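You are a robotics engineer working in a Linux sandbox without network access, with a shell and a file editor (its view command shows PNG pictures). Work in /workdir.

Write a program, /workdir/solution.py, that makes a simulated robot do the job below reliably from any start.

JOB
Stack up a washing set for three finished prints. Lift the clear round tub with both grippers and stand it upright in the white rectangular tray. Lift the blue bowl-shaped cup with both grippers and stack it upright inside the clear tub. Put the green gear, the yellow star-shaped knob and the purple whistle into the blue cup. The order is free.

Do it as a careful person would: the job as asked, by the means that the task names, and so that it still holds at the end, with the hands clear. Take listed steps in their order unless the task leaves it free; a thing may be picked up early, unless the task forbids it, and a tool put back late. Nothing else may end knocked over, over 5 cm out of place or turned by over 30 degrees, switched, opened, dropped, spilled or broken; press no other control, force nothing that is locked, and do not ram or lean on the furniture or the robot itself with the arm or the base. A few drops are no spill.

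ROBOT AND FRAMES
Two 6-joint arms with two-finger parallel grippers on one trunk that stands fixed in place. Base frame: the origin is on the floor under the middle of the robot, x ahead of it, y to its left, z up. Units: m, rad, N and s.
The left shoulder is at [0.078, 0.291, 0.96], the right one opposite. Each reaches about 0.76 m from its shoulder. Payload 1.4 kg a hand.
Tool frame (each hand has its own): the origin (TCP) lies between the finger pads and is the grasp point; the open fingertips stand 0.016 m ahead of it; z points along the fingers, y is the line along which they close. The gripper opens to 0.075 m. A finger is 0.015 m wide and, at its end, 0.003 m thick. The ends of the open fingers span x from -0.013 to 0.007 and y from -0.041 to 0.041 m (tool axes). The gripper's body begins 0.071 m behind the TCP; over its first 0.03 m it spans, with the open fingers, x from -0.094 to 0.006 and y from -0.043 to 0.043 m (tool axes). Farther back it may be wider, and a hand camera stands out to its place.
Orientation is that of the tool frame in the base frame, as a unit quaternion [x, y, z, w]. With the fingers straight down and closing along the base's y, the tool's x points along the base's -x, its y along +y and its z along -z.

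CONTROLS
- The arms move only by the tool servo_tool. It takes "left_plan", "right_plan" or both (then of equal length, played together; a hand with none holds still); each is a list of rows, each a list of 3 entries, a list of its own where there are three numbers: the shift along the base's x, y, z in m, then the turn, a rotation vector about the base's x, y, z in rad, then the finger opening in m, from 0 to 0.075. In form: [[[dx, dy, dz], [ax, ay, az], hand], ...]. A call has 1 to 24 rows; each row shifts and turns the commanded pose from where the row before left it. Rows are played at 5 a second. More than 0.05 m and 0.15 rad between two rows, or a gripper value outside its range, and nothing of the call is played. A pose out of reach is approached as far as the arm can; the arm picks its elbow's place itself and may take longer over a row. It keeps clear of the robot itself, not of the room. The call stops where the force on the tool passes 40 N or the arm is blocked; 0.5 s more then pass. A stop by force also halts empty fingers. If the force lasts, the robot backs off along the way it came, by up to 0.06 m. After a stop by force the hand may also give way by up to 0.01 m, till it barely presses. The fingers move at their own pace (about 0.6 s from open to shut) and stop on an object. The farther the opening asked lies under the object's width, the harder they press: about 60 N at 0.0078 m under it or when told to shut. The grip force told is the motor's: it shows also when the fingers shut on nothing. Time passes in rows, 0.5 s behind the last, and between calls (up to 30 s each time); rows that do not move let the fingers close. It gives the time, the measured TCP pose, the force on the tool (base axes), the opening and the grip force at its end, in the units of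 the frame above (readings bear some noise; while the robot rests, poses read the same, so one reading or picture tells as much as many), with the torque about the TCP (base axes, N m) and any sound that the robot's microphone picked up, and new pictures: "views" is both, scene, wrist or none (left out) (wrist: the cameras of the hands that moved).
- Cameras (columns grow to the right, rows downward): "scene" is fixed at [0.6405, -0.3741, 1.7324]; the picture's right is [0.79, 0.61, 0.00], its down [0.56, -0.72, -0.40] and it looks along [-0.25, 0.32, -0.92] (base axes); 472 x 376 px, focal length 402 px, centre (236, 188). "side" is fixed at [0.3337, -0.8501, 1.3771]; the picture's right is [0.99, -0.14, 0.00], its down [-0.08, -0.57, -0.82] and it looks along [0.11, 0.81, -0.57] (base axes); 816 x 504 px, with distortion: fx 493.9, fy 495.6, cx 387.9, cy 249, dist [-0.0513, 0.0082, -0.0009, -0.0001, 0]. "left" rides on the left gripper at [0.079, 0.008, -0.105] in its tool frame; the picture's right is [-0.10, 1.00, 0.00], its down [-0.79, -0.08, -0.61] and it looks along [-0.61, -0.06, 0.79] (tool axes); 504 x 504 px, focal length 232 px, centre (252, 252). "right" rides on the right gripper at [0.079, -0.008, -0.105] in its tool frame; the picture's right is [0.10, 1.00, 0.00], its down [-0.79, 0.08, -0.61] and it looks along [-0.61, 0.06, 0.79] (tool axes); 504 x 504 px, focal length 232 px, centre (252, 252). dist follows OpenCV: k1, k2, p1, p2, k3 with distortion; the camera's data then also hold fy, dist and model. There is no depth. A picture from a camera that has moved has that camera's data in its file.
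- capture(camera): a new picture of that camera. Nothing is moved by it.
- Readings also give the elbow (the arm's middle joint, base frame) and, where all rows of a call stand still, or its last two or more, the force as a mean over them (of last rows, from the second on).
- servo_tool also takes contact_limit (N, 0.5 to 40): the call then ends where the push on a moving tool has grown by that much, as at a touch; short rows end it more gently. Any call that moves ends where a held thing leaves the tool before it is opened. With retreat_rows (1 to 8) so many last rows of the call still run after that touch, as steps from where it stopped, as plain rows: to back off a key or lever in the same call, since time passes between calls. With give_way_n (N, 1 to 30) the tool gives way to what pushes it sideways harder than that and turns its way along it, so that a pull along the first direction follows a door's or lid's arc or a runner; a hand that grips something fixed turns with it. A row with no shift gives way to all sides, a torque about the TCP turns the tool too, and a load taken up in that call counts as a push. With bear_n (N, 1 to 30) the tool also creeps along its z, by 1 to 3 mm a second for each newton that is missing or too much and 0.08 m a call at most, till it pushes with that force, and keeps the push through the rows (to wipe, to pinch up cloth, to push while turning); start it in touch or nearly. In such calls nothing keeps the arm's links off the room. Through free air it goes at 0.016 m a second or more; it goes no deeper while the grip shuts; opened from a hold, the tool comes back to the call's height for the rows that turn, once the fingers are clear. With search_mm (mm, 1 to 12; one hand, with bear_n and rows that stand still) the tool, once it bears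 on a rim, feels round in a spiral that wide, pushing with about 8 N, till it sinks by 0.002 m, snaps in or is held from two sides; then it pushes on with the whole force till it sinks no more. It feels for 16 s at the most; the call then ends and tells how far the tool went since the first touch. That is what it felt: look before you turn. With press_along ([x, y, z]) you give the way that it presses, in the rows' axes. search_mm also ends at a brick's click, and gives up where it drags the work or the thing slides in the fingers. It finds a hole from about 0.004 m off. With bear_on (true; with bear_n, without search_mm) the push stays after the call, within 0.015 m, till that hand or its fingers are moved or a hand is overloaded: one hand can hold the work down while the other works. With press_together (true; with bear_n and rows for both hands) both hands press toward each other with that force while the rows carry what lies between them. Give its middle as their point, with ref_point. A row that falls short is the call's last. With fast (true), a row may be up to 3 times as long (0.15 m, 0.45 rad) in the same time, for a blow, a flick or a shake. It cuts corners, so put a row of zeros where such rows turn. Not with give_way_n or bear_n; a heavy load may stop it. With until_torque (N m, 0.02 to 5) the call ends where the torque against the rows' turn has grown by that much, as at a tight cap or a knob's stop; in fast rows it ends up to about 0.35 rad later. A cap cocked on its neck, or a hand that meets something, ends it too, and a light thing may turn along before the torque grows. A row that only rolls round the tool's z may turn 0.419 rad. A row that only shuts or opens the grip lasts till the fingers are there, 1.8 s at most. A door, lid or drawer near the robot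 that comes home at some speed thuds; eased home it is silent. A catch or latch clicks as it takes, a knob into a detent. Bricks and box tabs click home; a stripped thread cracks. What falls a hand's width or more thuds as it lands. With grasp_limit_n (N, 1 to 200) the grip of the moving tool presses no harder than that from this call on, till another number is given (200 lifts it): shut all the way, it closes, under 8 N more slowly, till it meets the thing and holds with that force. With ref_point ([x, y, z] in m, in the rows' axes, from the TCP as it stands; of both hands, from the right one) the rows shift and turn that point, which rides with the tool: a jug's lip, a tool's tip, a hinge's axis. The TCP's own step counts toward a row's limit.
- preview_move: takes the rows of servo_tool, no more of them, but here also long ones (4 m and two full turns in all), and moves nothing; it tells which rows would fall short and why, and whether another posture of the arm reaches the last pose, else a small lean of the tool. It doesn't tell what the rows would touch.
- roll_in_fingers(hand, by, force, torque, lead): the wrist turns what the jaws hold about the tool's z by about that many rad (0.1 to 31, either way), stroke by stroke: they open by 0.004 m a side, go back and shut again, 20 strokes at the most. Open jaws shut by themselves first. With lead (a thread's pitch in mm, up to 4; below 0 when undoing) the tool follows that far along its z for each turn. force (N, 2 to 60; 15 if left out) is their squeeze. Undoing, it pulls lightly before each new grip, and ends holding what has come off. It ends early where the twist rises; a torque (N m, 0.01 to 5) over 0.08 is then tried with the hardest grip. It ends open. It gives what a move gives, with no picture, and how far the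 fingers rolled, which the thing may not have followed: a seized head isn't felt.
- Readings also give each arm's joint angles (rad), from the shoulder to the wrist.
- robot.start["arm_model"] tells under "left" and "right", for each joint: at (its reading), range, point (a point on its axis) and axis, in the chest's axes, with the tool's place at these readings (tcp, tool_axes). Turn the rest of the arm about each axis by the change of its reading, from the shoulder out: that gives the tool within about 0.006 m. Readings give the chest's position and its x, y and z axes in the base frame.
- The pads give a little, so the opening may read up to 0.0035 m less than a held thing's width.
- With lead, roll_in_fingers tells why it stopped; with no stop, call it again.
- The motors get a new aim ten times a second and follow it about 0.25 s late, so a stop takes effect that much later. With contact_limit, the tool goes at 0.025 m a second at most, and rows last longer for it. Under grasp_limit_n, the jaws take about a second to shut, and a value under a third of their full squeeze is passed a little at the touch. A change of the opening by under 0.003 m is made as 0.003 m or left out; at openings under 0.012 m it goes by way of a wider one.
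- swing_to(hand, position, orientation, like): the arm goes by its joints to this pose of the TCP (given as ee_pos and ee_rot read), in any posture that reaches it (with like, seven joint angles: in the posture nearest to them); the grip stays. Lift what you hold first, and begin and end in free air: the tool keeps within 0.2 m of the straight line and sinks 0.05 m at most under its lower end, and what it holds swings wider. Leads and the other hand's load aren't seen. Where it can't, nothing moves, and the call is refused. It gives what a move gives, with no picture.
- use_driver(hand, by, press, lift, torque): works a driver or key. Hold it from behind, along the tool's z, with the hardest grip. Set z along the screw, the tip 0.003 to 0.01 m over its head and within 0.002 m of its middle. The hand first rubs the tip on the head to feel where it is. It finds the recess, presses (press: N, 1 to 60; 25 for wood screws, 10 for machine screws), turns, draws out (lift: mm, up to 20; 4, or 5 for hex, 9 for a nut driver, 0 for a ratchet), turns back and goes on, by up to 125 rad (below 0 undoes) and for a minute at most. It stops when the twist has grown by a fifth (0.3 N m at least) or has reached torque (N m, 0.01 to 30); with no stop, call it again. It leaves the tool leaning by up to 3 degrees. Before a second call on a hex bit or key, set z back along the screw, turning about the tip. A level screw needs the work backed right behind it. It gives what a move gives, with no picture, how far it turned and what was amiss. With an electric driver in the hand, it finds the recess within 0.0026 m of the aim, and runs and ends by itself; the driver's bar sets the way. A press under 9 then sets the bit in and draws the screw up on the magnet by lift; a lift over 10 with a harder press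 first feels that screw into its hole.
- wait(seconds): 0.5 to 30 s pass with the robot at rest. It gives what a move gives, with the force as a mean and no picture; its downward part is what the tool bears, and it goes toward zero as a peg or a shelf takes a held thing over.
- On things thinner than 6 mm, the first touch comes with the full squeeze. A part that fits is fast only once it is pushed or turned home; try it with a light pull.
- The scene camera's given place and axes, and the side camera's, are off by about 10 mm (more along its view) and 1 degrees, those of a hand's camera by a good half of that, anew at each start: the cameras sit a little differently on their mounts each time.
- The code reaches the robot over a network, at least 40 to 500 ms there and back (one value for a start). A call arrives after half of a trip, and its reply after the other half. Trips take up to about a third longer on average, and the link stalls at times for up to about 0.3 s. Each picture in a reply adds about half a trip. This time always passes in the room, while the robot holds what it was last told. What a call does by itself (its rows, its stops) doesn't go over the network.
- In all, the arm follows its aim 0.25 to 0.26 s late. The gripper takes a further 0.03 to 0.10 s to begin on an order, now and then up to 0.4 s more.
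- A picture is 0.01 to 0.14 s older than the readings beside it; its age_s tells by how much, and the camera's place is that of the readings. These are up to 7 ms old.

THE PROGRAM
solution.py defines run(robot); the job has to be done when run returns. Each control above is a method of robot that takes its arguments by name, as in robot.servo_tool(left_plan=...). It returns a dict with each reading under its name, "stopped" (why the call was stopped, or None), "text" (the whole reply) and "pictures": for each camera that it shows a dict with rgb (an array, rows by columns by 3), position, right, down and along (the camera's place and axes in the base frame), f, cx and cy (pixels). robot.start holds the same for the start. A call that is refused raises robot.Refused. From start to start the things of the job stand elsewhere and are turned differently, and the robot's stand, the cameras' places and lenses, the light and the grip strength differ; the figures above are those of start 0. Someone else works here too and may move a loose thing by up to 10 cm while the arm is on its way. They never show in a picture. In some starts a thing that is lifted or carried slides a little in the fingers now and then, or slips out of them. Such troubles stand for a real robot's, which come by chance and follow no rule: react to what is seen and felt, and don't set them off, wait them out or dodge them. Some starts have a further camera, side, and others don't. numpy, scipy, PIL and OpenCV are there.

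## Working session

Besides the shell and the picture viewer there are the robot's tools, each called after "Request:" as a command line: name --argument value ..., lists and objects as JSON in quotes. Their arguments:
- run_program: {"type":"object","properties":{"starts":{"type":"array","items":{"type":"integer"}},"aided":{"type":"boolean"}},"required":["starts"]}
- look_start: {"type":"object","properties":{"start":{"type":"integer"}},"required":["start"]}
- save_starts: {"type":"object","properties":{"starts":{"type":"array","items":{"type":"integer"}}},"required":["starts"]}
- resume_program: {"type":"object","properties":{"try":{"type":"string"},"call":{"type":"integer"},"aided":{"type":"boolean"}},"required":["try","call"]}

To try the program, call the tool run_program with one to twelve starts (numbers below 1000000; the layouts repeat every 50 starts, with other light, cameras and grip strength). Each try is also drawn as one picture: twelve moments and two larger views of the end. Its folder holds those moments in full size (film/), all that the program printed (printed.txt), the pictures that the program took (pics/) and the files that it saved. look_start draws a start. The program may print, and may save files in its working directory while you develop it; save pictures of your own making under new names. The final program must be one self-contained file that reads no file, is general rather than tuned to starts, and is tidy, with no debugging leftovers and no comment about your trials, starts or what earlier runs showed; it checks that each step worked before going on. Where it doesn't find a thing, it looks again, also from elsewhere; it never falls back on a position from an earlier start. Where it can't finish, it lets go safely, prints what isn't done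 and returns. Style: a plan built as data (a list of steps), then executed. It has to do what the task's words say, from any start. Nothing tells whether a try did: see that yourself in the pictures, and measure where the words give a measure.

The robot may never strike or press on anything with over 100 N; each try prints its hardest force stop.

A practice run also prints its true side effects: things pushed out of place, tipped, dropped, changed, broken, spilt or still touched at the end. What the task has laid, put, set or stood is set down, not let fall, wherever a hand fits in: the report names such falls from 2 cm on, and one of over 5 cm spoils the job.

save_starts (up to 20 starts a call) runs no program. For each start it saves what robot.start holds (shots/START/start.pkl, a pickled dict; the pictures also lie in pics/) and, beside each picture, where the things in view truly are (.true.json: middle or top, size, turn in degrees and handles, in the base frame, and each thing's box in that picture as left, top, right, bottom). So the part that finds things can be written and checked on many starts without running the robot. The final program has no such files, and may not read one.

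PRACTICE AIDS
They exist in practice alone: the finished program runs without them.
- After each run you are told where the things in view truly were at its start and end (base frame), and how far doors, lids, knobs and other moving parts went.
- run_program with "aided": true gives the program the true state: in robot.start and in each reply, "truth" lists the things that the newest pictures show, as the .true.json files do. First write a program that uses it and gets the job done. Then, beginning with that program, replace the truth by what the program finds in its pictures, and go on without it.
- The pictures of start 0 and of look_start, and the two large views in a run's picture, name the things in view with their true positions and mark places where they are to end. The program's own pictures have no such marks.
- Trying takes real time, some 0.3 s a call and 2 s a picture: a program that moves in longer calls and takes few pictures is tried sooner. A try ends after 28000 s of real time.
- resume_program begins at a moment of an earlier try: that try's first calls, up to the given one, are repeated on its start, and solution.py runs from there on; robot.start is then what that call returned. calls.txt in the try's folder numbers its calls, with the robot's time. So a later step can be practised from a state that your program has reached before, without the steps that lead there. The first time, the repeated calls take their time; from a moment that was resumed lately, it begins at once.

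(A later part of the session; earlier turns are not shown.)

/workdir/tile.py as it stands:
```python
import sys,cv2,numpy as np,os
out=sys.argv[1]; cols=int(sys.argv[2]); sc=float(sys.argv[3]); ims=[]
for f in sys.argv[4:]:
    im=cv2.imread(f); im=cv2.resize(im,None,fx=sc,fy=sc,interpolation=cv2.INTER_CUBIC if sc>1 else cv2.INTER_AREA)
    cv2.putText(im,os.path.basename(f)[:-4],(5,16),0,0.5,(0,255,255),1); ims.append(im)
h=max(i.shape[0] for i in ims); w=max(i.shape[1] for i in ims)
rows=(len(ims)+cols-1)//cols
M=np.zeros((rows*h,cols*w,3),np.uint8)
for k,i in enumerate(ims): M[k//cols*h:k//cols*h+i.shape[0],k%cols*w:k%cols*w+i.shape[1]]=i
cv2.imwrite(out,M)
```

Request:
run_program --starts '[0,3]' --aided true

```text
start 0: the program ran to its end; ended at 120 s after 87 calls; force stops 0; side effects: none; picture: runs/009_start0/film.png
truly, at the start (base frame, m): wash tub middle [0.542, 0.003, 0.795], turned -92.0 degrees; done output tray top [0.535, -0.38, 0.753], turned -1.0 degrees; weighing cup middle [0.573, 0.177, 0.78], turned -165.0 degrees; wash tub top [0.542, 0.003, 0.752], turned -92.0 degrees; printed gear middle [0.437, 0.086, 0.759], turned 88.0 degrees; printed knob middle [0.462, -0.137, 0.763], turned -32.0 degrees; printed whistle middle [0.458, 0.194, 0.758], turned -35.0 degrees; output tray middle [0.535, -0.38, 0.77], turned -1.0 degrees; desiccant pod middle [0.671, -0.205, 0.781], turned 80.0 degrees; ball bearing middle [0.662, -0.065, 0.753], turned 0.0 degrees; ball bearing middle [0.666, -0.015, 0.753], turned 0.0 degrees
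truly, at the end (base frame, m): wash tub middle [0.543, 0.004, 0.795], turned -92.0 degrees; done output tray top [0.535, -0.38, 0.753], turned -1.0 degrees; weighing cup middle [0.573, 0.177, 0.78], turned -165.0 degrees; wash tub top [0.543, 0.004, 0.752], turned -92.0 degrees; printed gear middle [0.437, 0.086, 0.759], turned 88.0 degrees; printed knob middle [0.462, -0.137, 0.763], turned -32.0 degrees; printed whistle middle [0.458, 0.194, 0.758], turned -35.0 degrees; output tray middle [0.535, -0.38, 0.77], turned -1.0 degrees
truly, parts that move: red roller wheel crush rib slides from 0 (shut) to 6 (open) mm: 0 at the start, 0 to 0 on the way, 0 at the end; white roller wheel crush rib slides from 0 (shut) to 6 (open) mm: 0 at the start, 0 to 0 on the way, 0 at the end; insert press power switch turns from -7 (shut) to 7 (open) degrees: -7 at the start, -7 to -7 on the way, -7 at the end; filament dryer material dial turns from 0 (shut) to 120 (open) degrees: 0 at the start, 0 to 0 on the way, 0 at the end; hot air gun trigger slides from 0 (shut) to 6 (open) mm: -0 at the start, -0 to -0 on the way, -0 at the end
l gear True [-1.  1. -1.] [ 0.7 -0.4 -0.3]; l whistle True [-1. -0. -0.] [-1.1 -0.1 -0.2]; l cup True [-0.  0. -2.] [ 0.3 -0.5  0.8]; l tub True [-1.  0.  0.] [-1.8 -0.8 -3.6]; l knob True [-1.  1.  2.] [-0.7  0.4 -1.8]; r knob True [-1.  1. -0.] [-0.3  1.7 -0.2]; r tub True [-1. -0. -2.] [1.2 0.4 0.9]; r cup True [ 0. -0.  6.] [-0.2  1.4  4.1]; r tray True [ 0.  1. -0.] [ 0.9 -0.4  0.6]; cpu 1

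start 3: the program ran to its end; ended at 88 s after 73 calls; force stops 0; side effects: none; picture: runs/009_start3/film.png
truly, at the start (base frame, m): wash tub middle [0.607, -0.041, 0.795], turned -45.0 degrees; done output tray top [0.358, -0.088, 0.753], turned 160.0 degrees; weighing cup middle [0.652, 0.135, 0.78], turned 52.0 degrees; wash tub top [0.607, -0.041, 0.752], turned -45.0 degrees; printed gear middle [0.505, 0.125, 0.759], turned 176.0 degrees; printed knob middle [0.542, 0.033, 0.763], turned -40.0 degrees; printed whistle middle [0.585, 0.258, 0.758], turned -109.0 degrees; hot air gun trigger middle [0.347, -0.463, 0.875], slid to -0.0 (shut 0.0, open 0.006); hot air gun middle [0.345, -0.465, 0.85], turned 125.0 degrees; stringy tower middle [0.198, -0.551, 0.778], turned -45.0 degrees; stringy rocket middle [0.279, -0.626, 0.787], turned -45.0 degrees; spool scale tare button middle [0.353, -0.671, 0.769], slid to -0.0 (shut 0.0, open 0.002); output tray middle [0.358, -0.088, 0.77], turned 160.0 degrees; hotend nozzle middle [0.533, -0.377, 0.772], turned -42.0 degrees; nozzle cleaner plunger middle [0.633, -0.491, 0.986], slid to -0.0 (shut 0.0, open 0.044); hotend nozzle middle [0.546, -0.348, 0.772], turned -60.0 degrees
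truly, at the end (base frame, m): wash tub middle [0.607, -0.041, 0.795], turned -45.0 degrees; done output tray top [0.358, -0.088, 0.753], turned 160.0 degrees; weighing cup middle [0.652, 0.135, 0.78], turned 52.0 degrees; wash tub top [0.607, -0.041, 0.752], turned -45.0 degrees; printed gear middle [0.505, 0.125, 0.759], turned 176.0 degrees; printed knob middle [0.542, 0.033, 0.763], turned -40.0 degrees; printed whistle middle [0.585, 0.258, 0.758], turned -109.0 degrees; hot air gun trigger middle [0.347, -0.463, 0.875], slid to -0.0 (shut 0.0, open 0.006); hot air gun middle [0.345, -0.465, 0.85], turned 125.0 degrees; output tray middle [0.358, -0.088, 0.77], turned 160.0 degrees; stringy tower middle [0.198, -0.551, 0.778], turned -45.0 degrees; hotend nozzle middle [0.533, -0.377, 0.772], turned -42.0 degrees; hotend nozzle middle [0.546, -0.348, 0.772], turned -60.0 degrees; nozzle tray middle [0.55, -0.352, 0.759], turned -133.0 degrees; hotend nozzle middle [0.568, -0.328, 0.772], turned 170.0 degrees; desiccant pod middle [0.575, -0.228, 0.781], turned 35.0 degrees
truly, parts that move: hot air gun trigger slides from 0 (shut) to 6 (open) mm: -0 at the start, -0 to -0 on the way, -0 at the end; spool scale tare button slides from 0 (shut) to 2 (open) mm: -0 at the start, -0 to -0 on the way, -0 at the end; nozzle cleaner plunger slides from 0 (shut) to 44 (open) mm: -0 at the start, -0 to -0 on the way, -0 at the end; arbor press lever turns from 0 (shut) to 112 (open) degrees: 0 at the start, 0 to 0 on the way, 0 at the end; arbor press ram slides from 0 (shut) to 40 (open) mm: 0 at the start, 0 to 0 on the way, 0 at the end; white roller wheel crush rib slides from 0 (shut) to 6 (open) mm: 0 at the start, 0 to 0 on the way, 0 at the end; red roller wheel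 crush rib slides from 0 (shut) to 6 (open) mm: 0 at the start, 0 to 0 on the way, 0 at the end
l gear True [-1. -2.  0.] [ 0.1 -0.2  0.7]; l whistle True [ 0. -1.  0.] [ 0.2 -0.6  0.2]; l cup True [-0.  1.  2.] [ 0.4  0.9 -1.3]; l tub True [0. 1. 2.] [-0.   0.9  0.5]; l knob True [1. 0. 0.] [0.7 0.1 0.5]; r knob True [-1.  0.  1.] [-0.6  0.4  0.7]; r tub True [-0. -0. -2.] [ 0.4 -0.3 -0.6]; r tray True [ 0. -0. -0.] [ 0.4 -0.3 -0.2]; cpu 0
```

Request:
run_program --starts '[1,2,4,5,6,7,9,12,13,17]' --aided true

```text
start 1: the program ran to its end; ended at 79 s after 54 calls; force stops 0; side effects: none; picture: runs/010_start1/film.png
truly, at the start (base frame, m): wash tub middle [0.73, 0.003, 0.795], turned -102.0 degrees; done output tray top [0.658, -0.232, 0.753], turned 83.0 degrees; weighing cup middle [0.8, 0.173, 0.78], turned -86.0 degrees; wash tub top [0.73, 0.003, 0.752], turned -102.0 degrees; printed gear middle [0.705, 0.237, 0.759], turned 54.0 degrees; printed knob middle [0.607, -0.002, 0.763], turned -123.0 degrees; printed whistle middle [0.566, 0.1, 0.758], turned 146.0 degrees
truly, at the end (base frame, m): wash tub middle [0.73, 0.003, 0.795], turned -102.0 degrees; done output tray top [0.658, -0.232, 0.753], turned 83.0 degrees; weighing cup middle [0.8, 0.173, 0.78], turned -86.0 degrees; wash tub top [0.73, 0.003, 0.752], turned -102.0 degrees; printed gear middle [0.705, 0.237, 0.759], turned 54.0 degrees; printed knob middle [0.607, -0.002, 0.763], turned -123.0 degrees; printed whistle middle [0.566, 0.1, 0.758], turned 146.0 degrees
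truly, parts that move: insert press power switch turns from -7 (shut) to 7 (open) degrees: -7 at the start, -7 to -7 on the way, -7 at the end; red roller wheel crush rib slides from 0 (shut) to 6 (open) mm: 0 at the start, 0 to 0 on the way, 0 at the end; filament dryer material dial turns from 0 (shut) to 120 (open) degrees: 0 at the start, 0 to 0 on the way, 0 at the end; white roller wheel crush rib slides from 0 (shut) to 6 (open) mm: 0 at the start, 0 to 0 on the way, 0 at the end; hot air gun trigger slides from 0 (shut) to 6 (open) mm: -0 at the start, -0 to -0 on the way, -0 at the end; nozzle cleaner power switch turns from -7 (shut) to 7 (open) degrees: -7 at the start, -7 to -7 on the way, -7 at the end
l gear True [-1. -1. -0.] [-0.7 -0.5 -0. ]; l whistle True [0. 1. 1.] [-0.1 -0.3 -0.8]; l knob True [1. 1. 2.] [-0.   0.8 -0.2]; r knob True [0. 0. 1.] [0.2 0.3 0.6]; r tray True [-1.  1.  2.] [-0.1  1.  -0.6]; cpu 0

start 2: the program ran to its end; ended at 86 s after 70 calls; force stops 0; side effects: none; picture: runs/010_start2/film.png
truly, at the start (base frame, m): wash tub middle [0.697, 0.006, 0.795], turned -176.0 degrees; done output tray top [0.547, -0.234, 0.753], turned 105.0 degrees; weighing cup middle [0.664, 0.175, 0.78], turned 169.0 degrees; wash tub top [0.697, 0.006, 0.752], turned -176.0 degrees; printed gear middle [0.526, 0.063, 0.759], turned 62.0 degrees; printed knob middle [0.501, -0.01, 0.763], turned 108.0 degrees; printed whistle middle [0.559, 0.197, 0.758], turned -124.0 degrees; output tray middle [0.547, -0.234, 0.77], turned 105.0 degrees
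truly, at the end (base frame, m): wash tub middle [0.697, 0.006, 0.795], turned -176.0 degrees; done output tray top [0.547, -0.234, 0.753], turned 105.0 degrees; weighing cup middle [0.664, 0.175, 0.78], turned 169.0 degrees; wash tub top [0.697, 0.006, 0.752], turned -176.0 degrees; printed gear middle [0.526, 0.063, 0.759], turned 62.0 degrees; printed knob middle [0.501, -0.01, 0.763], turned 108.0 degrees; printed whistle middle [0.559, 0.197, 0.758], turned -124.0 degrees; output tray middle [0.547, -0.234, 0.77], turned 105.0 degrees
truly, parts that move: hot air gun trigger slides from 0 (shut) to 6 (open) mm: -0 at the start, -0 to -0 on the way, -0 at the end; yellow housing pilot wall slides from 0 (shut) to 6 (open) mm: 0 at the start, 0 to 0 on the way, 0 at the end; red roller wheel crush rib slides from 0 (shut) to 6 (open) mm: 0 at the start, 0 to 0 on the way, 0 at the end; insert press power switch turns from -7 (shut) to 7 (open) degrees: -7 at the start, -7 to -7 on the way, -7 at the end; white roller wheel crush rib slides from 0 (shut) to 6 (open) mm: 0 at the start, 0 to 0 on the way, 0 at the end
l gear True [-0.  0. -0.] [-0.4  0.5 -0.1]; l whistle True [-1. -1. -1.] [-0.7  0.  -0.4]; l cup True [-2. -0.  1.] [-0.5  0.5 -1.4]; l tub True [-1.  0.  2.] [-0.2  0.5  0. ]; l knob True [-2.  2. -2.] [ 0.5  0.1 -0. ]; r knob True [-2. -0. -4.] [ 0.6 -0.1  1.4]; r tray True [-2.  0. -8.] [-0.8  0.  -0.4]; cpu 1

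start 4: the program ran to its end; ended at 111 s after 83 calls; force stops 0; side effects: none; picture: runs/010_start4/film.png
truly, at the start (base frame, m): wash tub middle [0.6, -0.076, 0.795], turned 0.0 degrees; done output tray top [0.511, -0.43, 0.753], turned -167.0 degrees; weighing cup middle [0.616, 0.064, 0.78], turned 19.0 degrees; wash tub top [0.6, -0.076, 0.752], turned 0.0 degrees; printed gear middle [0.488, 0.007, 0.759], turned 96.0 degrees; printed knob middle [0.5, -0.068, 0.763], turned -96.0 degrees; printed whistle middle [0.454, 0.171, 0.758], turned -162.0 degrees; output tray middle [0.511, -0.43, 0.77], turned -167.0 degrees
truly, at the end (base frame, m): wash tub middle [0.6, -0.076, 0.795], turned 0.0 degrees; done output tray top [0.511, -0.43, 0.753], turned -167.0 degrees; weighing cup middle [0.616, 0.064, 0.78], turned 19.0 degrees; wash tub top [0.6, -0.076, 0.752], turned 0.0 degrees; printed gear middle [0.488, 0.007, 0.759], turned 96.0 degrees; printed knob middle [0.5, -0.068, 0.763], turned -96.0 degrees; printed whistle middle [0.454, 0.171, 0.758], turned -162.0 degrees; output tray middle [0.511, -0.43, 0.77], turned -167.0 degrees
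truly, parts that move: red roller wheel crush rib slides from 0 (shut) to 6 (open) mm: 0 at the start, 0 to 0 on the way, 0 at the end; white roller wheel crush rib slides from 0 (shut) to 6 (open) mm: 0 at the start, 0 to 0 on the way, 0 at the end; insert press power switch turns from -7 (shut) to 7 (open) degrees: -7 at the start, -7 to -7 on the way, -7 at the end; hot air gun trigger slides from 0 (shut) to 6 (open) mm: -0 at the start, -0 to -0 on the way, -0 at the end
l gear True [-1.  1. -1.] [ 0.4  0.2 -0.2]; l whistle True [-0.  0.  0.] [-0.1  0.2  0.5]; l cup True [-1.  1. -2.] [ 0.1 -0.   0.6]; l tub True [1. 2. 2.] [-0.8  0.4  0.1]; l knob True [-1. -1.  3.] [-0.9 -0.1  0. ]; r knob True [-1. -1.  2.] [-0.4 -0.5 -1.2]; r tub True [-1.  0. -3.] [-0.6 -0.1 -1. ]; r cup True [-0.  0.  1.] [-0.2  0.1  1.1]; r tray True [1. 1. 1.] [ 0.3  0.1 -0.1]; cpu 1

start 5: the program ran to its end; ended at 103 s after 81 calls; force stops 0; side effects: none; picture: runs/010_start5/film.png
truly, at the start (base frame, m): wash tub middle [0.687, -0.021, 0.795], turned 99.0 degrees; done output tray top [0.608, -0.357, 0.753], turned 36.0 degrees; weighing cup middle [0.651, 0.153, 0.78], turned 90.0 degrees; wash tub top [0.687, -0.021, 0.752], turned 99.0 degrees; printed gear middle [0.485, -0.038, 0.759], turned 55.0 degrees; printed knob middle [0.485, -0.132, 0.763], turned 27.0 degrees; printed whistle middle [0.546, 0.097, 0.758], turned -130.0 degrees; output tray middle [0.608, -0.357, 0.77], turned 36.0 degrees
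truly, at the end (base frame, m): wash tub middle [0.687, -0.021, 0.795], turned 99.0 degrees; done output tray top [0.608, -0.357, 0.753], turned 36.0 degrees; weighing cup middle [0.651, 0.153, 0.78], turned 90.0 degrees; wash tub top [0.687, -0.021, 0.752], turned 99.0 degrees; printed gear middle [0.485, -0.038, 0.759], turned 55.0 degrees; printed knob middle [0.485, -0.132, 0.763], turned 27.0 degrees; printed whistle middle [0.546, 0.097, 0.758], turned -130.0 degrees; output tray middle [0.608, -0.357, 0.77], turned 36.0 degrees
truly, parts that move: red roller wheel crush rib slides from 0 (shut) to 6 (open) mm: 0 at the start, 0 to 0 on the way, 0 at the end; white roller wheel crush rib slides from 0 (shut) to 6 (open) mm: 0 at the start, 0 to 0 on the way, 0 at the end; insert press power switch turns from -7 (shut) to 7 (open) degrees: -7 at the start, -7 to -7 on the way, -7 at the end; filament dryer material dial turns from 0 (shut) to 120 (open) degrees: 0 at the start, 0 to 0 on the way, 0 at the end; yellow housing pilot wall slides from 0 (shut) to 6 (open) mm: 0 at the start, 0 to 0 on the way, 0 at the end; hot air gun trigger slides from 0 (shut) to 6 (open) mm: -0 at the start, -0 to -0 on the way, -0 at the end
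l gear True [-2.  0. -1.] [ 1.3  1.4 -0.8]; l whistle True [-0. -1. -0.] [-0.4 -0.9 -0.3]; l cup True [ 1. -0.  1.] [ 0.5 -0.1  0.6]; l tub True [-1.  1.  1.] [ 0.8  0.6 -1.5]; l knob True [ 2. -0.  3.] [ 1.7 -0.2  1.2]; r knob True [-2.  1. -0.] [0.3 1.8 1.2]; r tub True [-1.  2.  1.] [-0.1  0.8  3.2]; r tray True [-0.  1.  1.] [-0.7  0.4 -1.9]; cpu 1

start 6: the program ran to its end; ended at 92 s after 72 calls; force stops 0; side effects: none; picture: runs/010_start6/film.png
truly, at the start (base frame, m): wash tub middle [0.702, 0.058, 0.795], turned -3.0 degrees; done output tray top [0.59, -0.117, 0.753], turned 179.0 degrees; weighing cup middle [0.654, 0.337, 0.78], turned 0.0 degrees; wash tub top [0.702, 0.058, 0.752], turned -3.0 degrees; printed gear middle [0.458, 0.109, 0.759], turned 28.0 degrees; printed knob middle [0.569, 0.012, 0.763], turned -148.0 degrees; printed whistle middle [0.471, 0.185, 0.758], turned 82.0 degrees
truly, at the end (base frame, m): wash tub middle [0.702, 0.058, 0.795], turned -3.0 degrees; done output tray top [0.59, -0.117, 0.753], turned 179.0 degrees; weighing cup middle [0.654, 0.337, 0.78], turned 0.0 degrees; wash tub top [0.702, 0.058, 0.752], turned -3.0 degrees; printed gear middle [0.458, 0.109, 0.759], turned 28.0 degrees; printed knob middle [0.569, 0.012, 0.763], turned -148.0 degrees; printed whistle middle [0.471, 0.185, 0.758], turned 82.0 degrees; output tray middle [0.59, -0.117, 0.77], turned 179.0 degrees
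truly, parts that move: hot air gun trigger slides from 0 (shut) to 6 (open) mm: -0 at the start, -0 to -0 on the way, -0 at the end; yellow housing pilot wall slides from 0 (shut) to 6 (open) mm: 0 at the start, 0 to 0 on the way, 0 at the end; teal housing pilot wall slides from 0 (shut) to 6 (open) mm: 0 at the start, 0 to 0 on the way, 0 at the end; red roller wheel crush rib slides from 0 (shut) to 6 (open) mm: 0 at the start, 0 to 0 on the way, 0 at the end; filament dryer material dial turns from 0 (shut) to 120 (open) degrees: 0 at the start, 0 to 0 on the way, 0 at the end; insert press power switch turns from -7 (shut) to 7 (open) degrees: -7 at the start, -7 to -7 on the way, -7 at the end; white roller wheel crush rib slides from 0 (shut) to 6 (open) mm: 0 at the start, 0 to 0 on the way, 0 at the end
l gear True [ 0. -0.  1.] [ 0.1 -0.4  0.8]; l whistle True [ 1. -1.  0.] [1.1 0.1 0.1]; l cup True [-1. -1.  1.] [ 0.2  0.1 -0.8]; l tub True [1. 1. 2.] [ 0.9 -0.5 -0. ]; l knob True [-1. -1.  1.] [ 0.4 -1.1  2.8]; r knob True [ 0.  1. -1.] [ 1.5 -0.1  3.2]; r tray True [1. 2. 2.] [-0.7  0.9  1. ]; cpu 1

start 7: the program ran to its end; ended at 123 s after 70 calls; force stops 0; side effects: wash tub was dragged, not carried; picture: runs/010_start7/film.png
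truly, at the start (base frame, m): wash tub middle [0.662, -0.12, 0.795], turned 176.0 degrees; done output tray top [0.563, -0.325, 0.753], turned 4.0 degrees; weighing cup middle [0.649, 0.233, 0.78], turned 98.0 degrees; wash tub top [0.662, -0.12, 0.752], turned 176.0 degrees; printed gear middle [0.5, -0.046, 0.759], turned -154.0 degrees; printed knob middle [0.557, -0.174, 0.763], turned -72.0 degrees; printed whistle middle [0.47, 0.146, 0.758], turned -45.0 degrees; output tray middle [0.563, -0.325, 0.77], turned 4.0 degrees
truly, at the end (base frame, m): wash tub middle [0.642, -0.042, 0.795], turned 176.0 degrees; done output tray top [0.563, -0.325, 0.753], turned 4.0 degrees; weighing cup middle [0.649, 0.233, 0.78], turned 98.0 degrees; wash tub top [0.642, -0.042, 0.752], turned 176.0 degrees; printed gear middle [0.5, -0.046, 0.759], turned -154.0 degrees; printed knob middle [0.557, -0.174, 0.763], turned -72.0 degrees; printed whistle middle [0.47, 0.146, 0.758], turned -45.0 degrees; output tray middle [0.563, -0.325, 0.77], turned 4.0 degrees
truly, parts that move: red roller wheel crush rib slides from 0 (shut) to 6 (open) mm: 0 at the start, 0 to 0 on the way, 0 at the end; white roller wheel crush rib slides from 0 (shut) to 6 (open) mm: 0 at the start, 0 to 0 on the way, 0 at the end; insert press power switch turns from -7 (shut) to 7 (open) degrees: -7 at the start, -7 to -7 on the way, -7 at the end; filament dryer material dial turns from 0 (shut) to 120 (open) degrees: 0 at the start, 0 to 0 on the way, 0 at the end; hot air gun trigger slides from 0 (shut) to 6 (open) mm: -0 at the start, -0 to -0 on the way, -0 at the end
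l gear True [-1. -0. -2.] [-0.3  1.1 -0.4]; l whistle True [ 0. -1.  0.] [ 0.3 -0.7  0.1]; l cup True [-1. -1.  2.] [-0.4  0.  -2.4]; l knob True [ 0. -0.  2.] [3.2 1.  4.5]; r knob True [-2.  0. -5.] [-0.4 -0.6  0.2]; r tub True [-1. -1. -1.] [ 0.   0.1 -1.1]; r tray True [0. 1. 0.] [0.1 1.  0.4]; cpu 1

start 9: the program ran to its end; ended at 95 s after 72 calls; force stops 0; side effects: none; picture: runs/010_start9/film.png
truly, at the start (base frame, m): wash tub middle [0.65, -0.072, 0.795], turned 0.0 degrees; done output tray top [0.619, -0.422, 0.753], turned -87.0 degrees; weighing cup middle [0.642, 0.134, 0.78], turned 62.0 degrees; wash tub top [0.65, -0.072, 0.752], turned 0.0 degrees; printed gear middle [0.497, 0.015, 0.759], turned -139.0 degrees; printed knob middle [0.477, -0.16, 0.763], turned 18.0 degrees; printed whistle middle [0.484, 0.192, 0.758], turned -174.0 degrees
truly, at the end (base frame, m): wash tub middle [0.65, -0.072, 0.795], turned 0.0 degrees; done output tray top [0.619, -0.422, 0.753], turned -87.0 degrees; weighing cup middle [0.642, 0.134, 0.78], turned 62.0 degrees; wash tub top [0.65, -0.072, 0.752], turned 0.0 degrees; printed gear middle [0.497, 0.015, 0.759], turned -139.0 degrees; printed knob middle [0.477, -0.16, 0.763], turned 18.0 degrees; printed whistle middle [0.484, 0.192, 0.758], turned -174.0 degrees; output tray middle [0.619, -0.422, 0.77], turned -87.0 degrees
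truly, parts that move: red roller wheel crush rib slides from 0 (shut) to 6 (open) mm: 0 at the start, 0 to 0 on the way, 0 at the end; white roller wheel crush rib slides from 0 (shut) to 6 (open) mm: 0 at the start, 0 to 0 on the way, 0 at the end; insert press power switch turns from -7 (shut) to 7 (open) degrees: -7 at the start, -7 to -7 on the way, -7 at the end; hot air gun trigger slides from 0 (shut) to 6 (open) mm: -0 at the start, -0 to -0 on the way, -0 at the end
l gear True [-0.  0.  2.] [-0.4  0.3 -0.3]; l whistle True [-1. -0. -0.] [-0.6 -0.4 -0.1]; l cup True [ 1. -1. -1.] [ 0.5 -0.7 -0.6]; l tub True [-0.  1.  1.] [-0.1  0.5  1. ]; l knob True [0. 1. 1.] [-1.3  0.1 -1.2]; r knob True [-2.  2. -1.] [ 0.5 -0.6 -0.1]; r tub True [-1.  0.  0.] [-0.9  0.5  0.2]; r tray True [-1.  1. -0.] [-1.   1.3 -2.3]; cpu 1

start 12: the program ran to its end; ended at 109 s after 80 calls; force stops 0; side effects: none; picture: runs/010_start12/film.png
truly, at the start (base frame, m): wash tub middle [0.604, -0.121, 0.795], turned 106.0 degrees; done output tray top [0.528, -0.392, 0.753], turned 127.0 degrees; weighing cup middle [0.593, 0.121, 0.78], turned -30.0 degrees; wash tub top [0.604, -0.121, 0.752], turned 106.0 degrees; printed gear middle [0.427, 0.101, 0.759], turned -50.0 degrees; printed knob middle [0.424, -0.169, 0.763], turned -50.0 degrees; printed whistle middle [0.569, 0.011, 0.758], turned -36.0 degrees; output tray middle [0.528, -0.392, 0.77], turned 127.0 degrees
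truly, at the end (base frame, m): wash tub middle [0.604, -0.121, 0.795], turned 106.0 degrees; done output tray top [0.528, -0.392, 0.753], turned 127.0 degrees; weighing cup middle [0.593, 0.121, 0.78], turned -30.0 degrees; wash tub top [0.604, -0.121, 0.752], turned 106.0 degrees; printed gear middle [0.427, 0.101, 0.759], turned -50.0 degrees; printed knob middle [0.424, -0.169, 0.763], turned -50.0 degrees; printed whistle middle [0.569, 0.011, 0.758], turned -36.0 degrees; output tray middle [0.528, -0.392, 0.77], turned 127.0 degrees
truly, parts that move: hot air gun trigger slides from 0 (shut) to 6 (open) mm: -0 at the start, -0 to -0 on the way, -0 at the end; red roller wheel crush rib slides from 0 (shut) to 6 (open) mm: 0 at the start, 0 to 0 on the way, 0 at the end; white roller wheel crush rib slides from 0 (shut) to 6 (open) mm: 0 at the start, 0 to 0 on the way, 0 at the end; insert press handle slides from 0 (shut) to 32 (open) mm: -0 at the start, -0 to -0 on the way, -0 at the end
l gear True [-0. -0. -1.] [-0.3 -0.4 -0.5]; l whistle True [1. 0. 1.] [ 0.4 -0.6 -0.7]; l cup True [-0. -1.  0.] [-0.1 -1.   0.4]; l tub True [ -2.   1. -10.] [-0.4  0.1 -1.4]; l knob True [ 1. -0. -1.] [ 0.6 -0.3 -0.4]; r knob True [-1.  0. -0.] [-0.6  0.1 -0.3]; r tub True [-1.  1. -3.] [1.3 1.1 3.9]; r cup True [-1. -1. -0.] [ 1.2 -0.7  0.9]; r tray True [ 0. -1.  1.] [ 0.3 -0.6  0.8]; cpu 1

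start 13: the program ran to its end; ended at 123 s after 78 calls; force stops 0; side effects: none; picture: runs/010_start13/film.png
truly, at the start (base frame, m): wash tub middle [0.543, -0.112, 0.795], turned -170.0 degrees; done output tray top [0.507, -0.357, 0.753], turned -24.0 degrees; weighing cup middle [0.56, 0.241, 0.78], turned -79.0 degrees; wash tub top [0.543, -0.112, 0.752], turned -170.0 degrees; printed gear middle [0.482, 0.018, 0.759], turned -167.0 degrees; printed knob middle [0.421, -0.148, 0.763], turned -140.0 degrees; printed whistle middle [0.564, 0.062, 0.758], turned -6.0 degrees; output tray middle [0.507, -0.357, 0.77], turned -24.0 degrees
truly, at the end (base frame, m): wash tub middle [0.543, -0.112, 0.795], turned -170.0 degrees; done output tray top [0.507, -0.357, 0.753], turned -24.0 degrees; weighing cup middle [0.56, 0.241, 0.78], turned -79.0 degrees; wash tub top [0.543, -0.112, 0.752], turned -170.0 degrees; printed gear middle [0.482, 0.018, 0.759], turned -167.0 degrees; printed knob middle [0.421, -0.148, 0.763], turned -140.0 degrees; printed whistle middle [0.564, 0.062, 0.758], turned -6.0 degrees; output tray middle [0.507, -0.357, 0.77], turned -24.0 degrees
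truly, parts that move: teal housing pilot wall slides from 0 (shut) to 6 (open) mm: 0 at the start, 0 to 0 on the way, 0 at the end; red roller wheel crush rib slides from 0 (shut) to 6 (open) mm: 0 at the start, 0 to 0 on the way, 0 at the end; white roller wheel crush rib slides from 0 (shut) to 6 (open) mm: 0 at the start, 0 to 0 on the way, 0 at the end; filament dryer material dial turns from 0 (shut) to 120 (open) degrees: 0 at the start, 0 to 0 on the way, 0 at the end; insert press power switch turns from -7 (shut) to 7 (open) degrees: -7 at the start, -7 to -7 on the way, -7 at the end; hot air gun trigger slides from 0 (shut) to 6 (open) mm: -0 at the start, -0 to -0 on the way, -0 at the end
l gear True [-0.  1. -2.] [-0.3 -0.7 -0.1]; l whistle True [-0. -1.  0.] [-0.  -1.1  0.3]; l cup True [-1. -0. -4.] [-0.2 -0.7  0.3]; l tub True [-1.  0. -0.] [-0.7  0.  -0. ]; l knob True [-1.  0. -5.] [-0.3 -1.  -0.4]; r knob True [-2. -0. -1.] [ 0.7 -0.4  0.7]; r tub True [-1.  1. -1.] [ 0.3 -0.5 -0.9]; r tray True [-1.  0. -1.] [ 1.5 -0.1  0.1]; cpu 1

start 17: the program ran to its end; ended at 136 s after 83 calls; force stops 0; side effects: none; picture: runs/010_start17/film.png
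truly, at the start (base frame, m): wash tub middle [0.659, 0.066, 0.795], turned -85.0 degrees; done output tray top [0.563, -0.255, 0.753], turned -23.0 degrees; weighing cup middle [0.53, 0.337, 0.78], turned 165.0 degrees; wash tub top [0.659, 0.066, 0.752], turned -85.0 degrees; printed gear middle [0.492, 0.175, 0.759], turned 56.0 degrees; printed knob middle [0.522, -0.049, 0.763], turned 16.0 degrees; printed whistle middle [0.638, 0.217, 0.758], turned 58.0 degrees; output tray middle [0.563, -0.255, 0.77], turned -23.0 degrees
truly, at the end (base frame, m): wash tub middle [0.659, 0.066, 0.795], turned -85.0 degrees; done output tray top [0.563, -0.255, 0.753], turned -23.0 degrees; weighing cup middle [0.53, 0.337, 0.78], turned 165.0 degrees; wash tub top [0.659, 0.066, 0.752], turned -85.0 degrees; printed gear middle [0.492, 0.175, 0.759], turned 56.0 degrees; printed knob middle [0.522, -0.049, 0.763], turned 16.0 degrees; printed whistle middle [0.638, 0.217, 0.758], turned 58.0 degrees; output tray middle [0.563, -0.255, 0.77], turned -23.0 degrees
truly, parts that move: red roller wheel crush rib slides from 0 (shut) to 6 (open) mm: 0 at the start, 0 to 0 on the way, 0 at the end; white roller wheel crush rib slides from 0 (shut) to 6 (open) mm: 0 at the start, 0 to 0 on the way, 0 at the end; filament dryer material dial turns from 0 (shut) to 120 (open) degrees: 0 at the start, 0 to 0 on the way, 0 at the end; hot air gun trigger slides from 0 (shut) to 6 (open) mm: -0 at the start, -0 to -0 on the way, -0 at the end
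l gear True [ 1. -1. -0.] [ 0.2 -0.8 -0.2]; l whistle True [-1. -2.  3.] [-1.7 -1.1 -2.6]; l cup True [ 0. -2. -1.] [-0.3 -0.7 -0.7]; l tub True [-0.  1.  2.] [-0.7  1.1 -1.8]; l knob True [-1.  1. -5.] [-0.9 -0.3 -0.9]; r knob True [-2.  1.  3.] [1.2 0.5 2.1]; r tub True [-1.  1. -1.] [-0.4  0.  -1.1]; r tray True [-1.  1.  1.] [-0.3 -0.1 -0.5]; cpu 1
```

```bash
cd /workdir && ls runs/009_start3/pics/*.png | wc -l && python tile.py v/a.png 5 0.75 $(ls runs/009_start3/pics/*.png | grep -v 000_ | head -25)
```

```text
29
```

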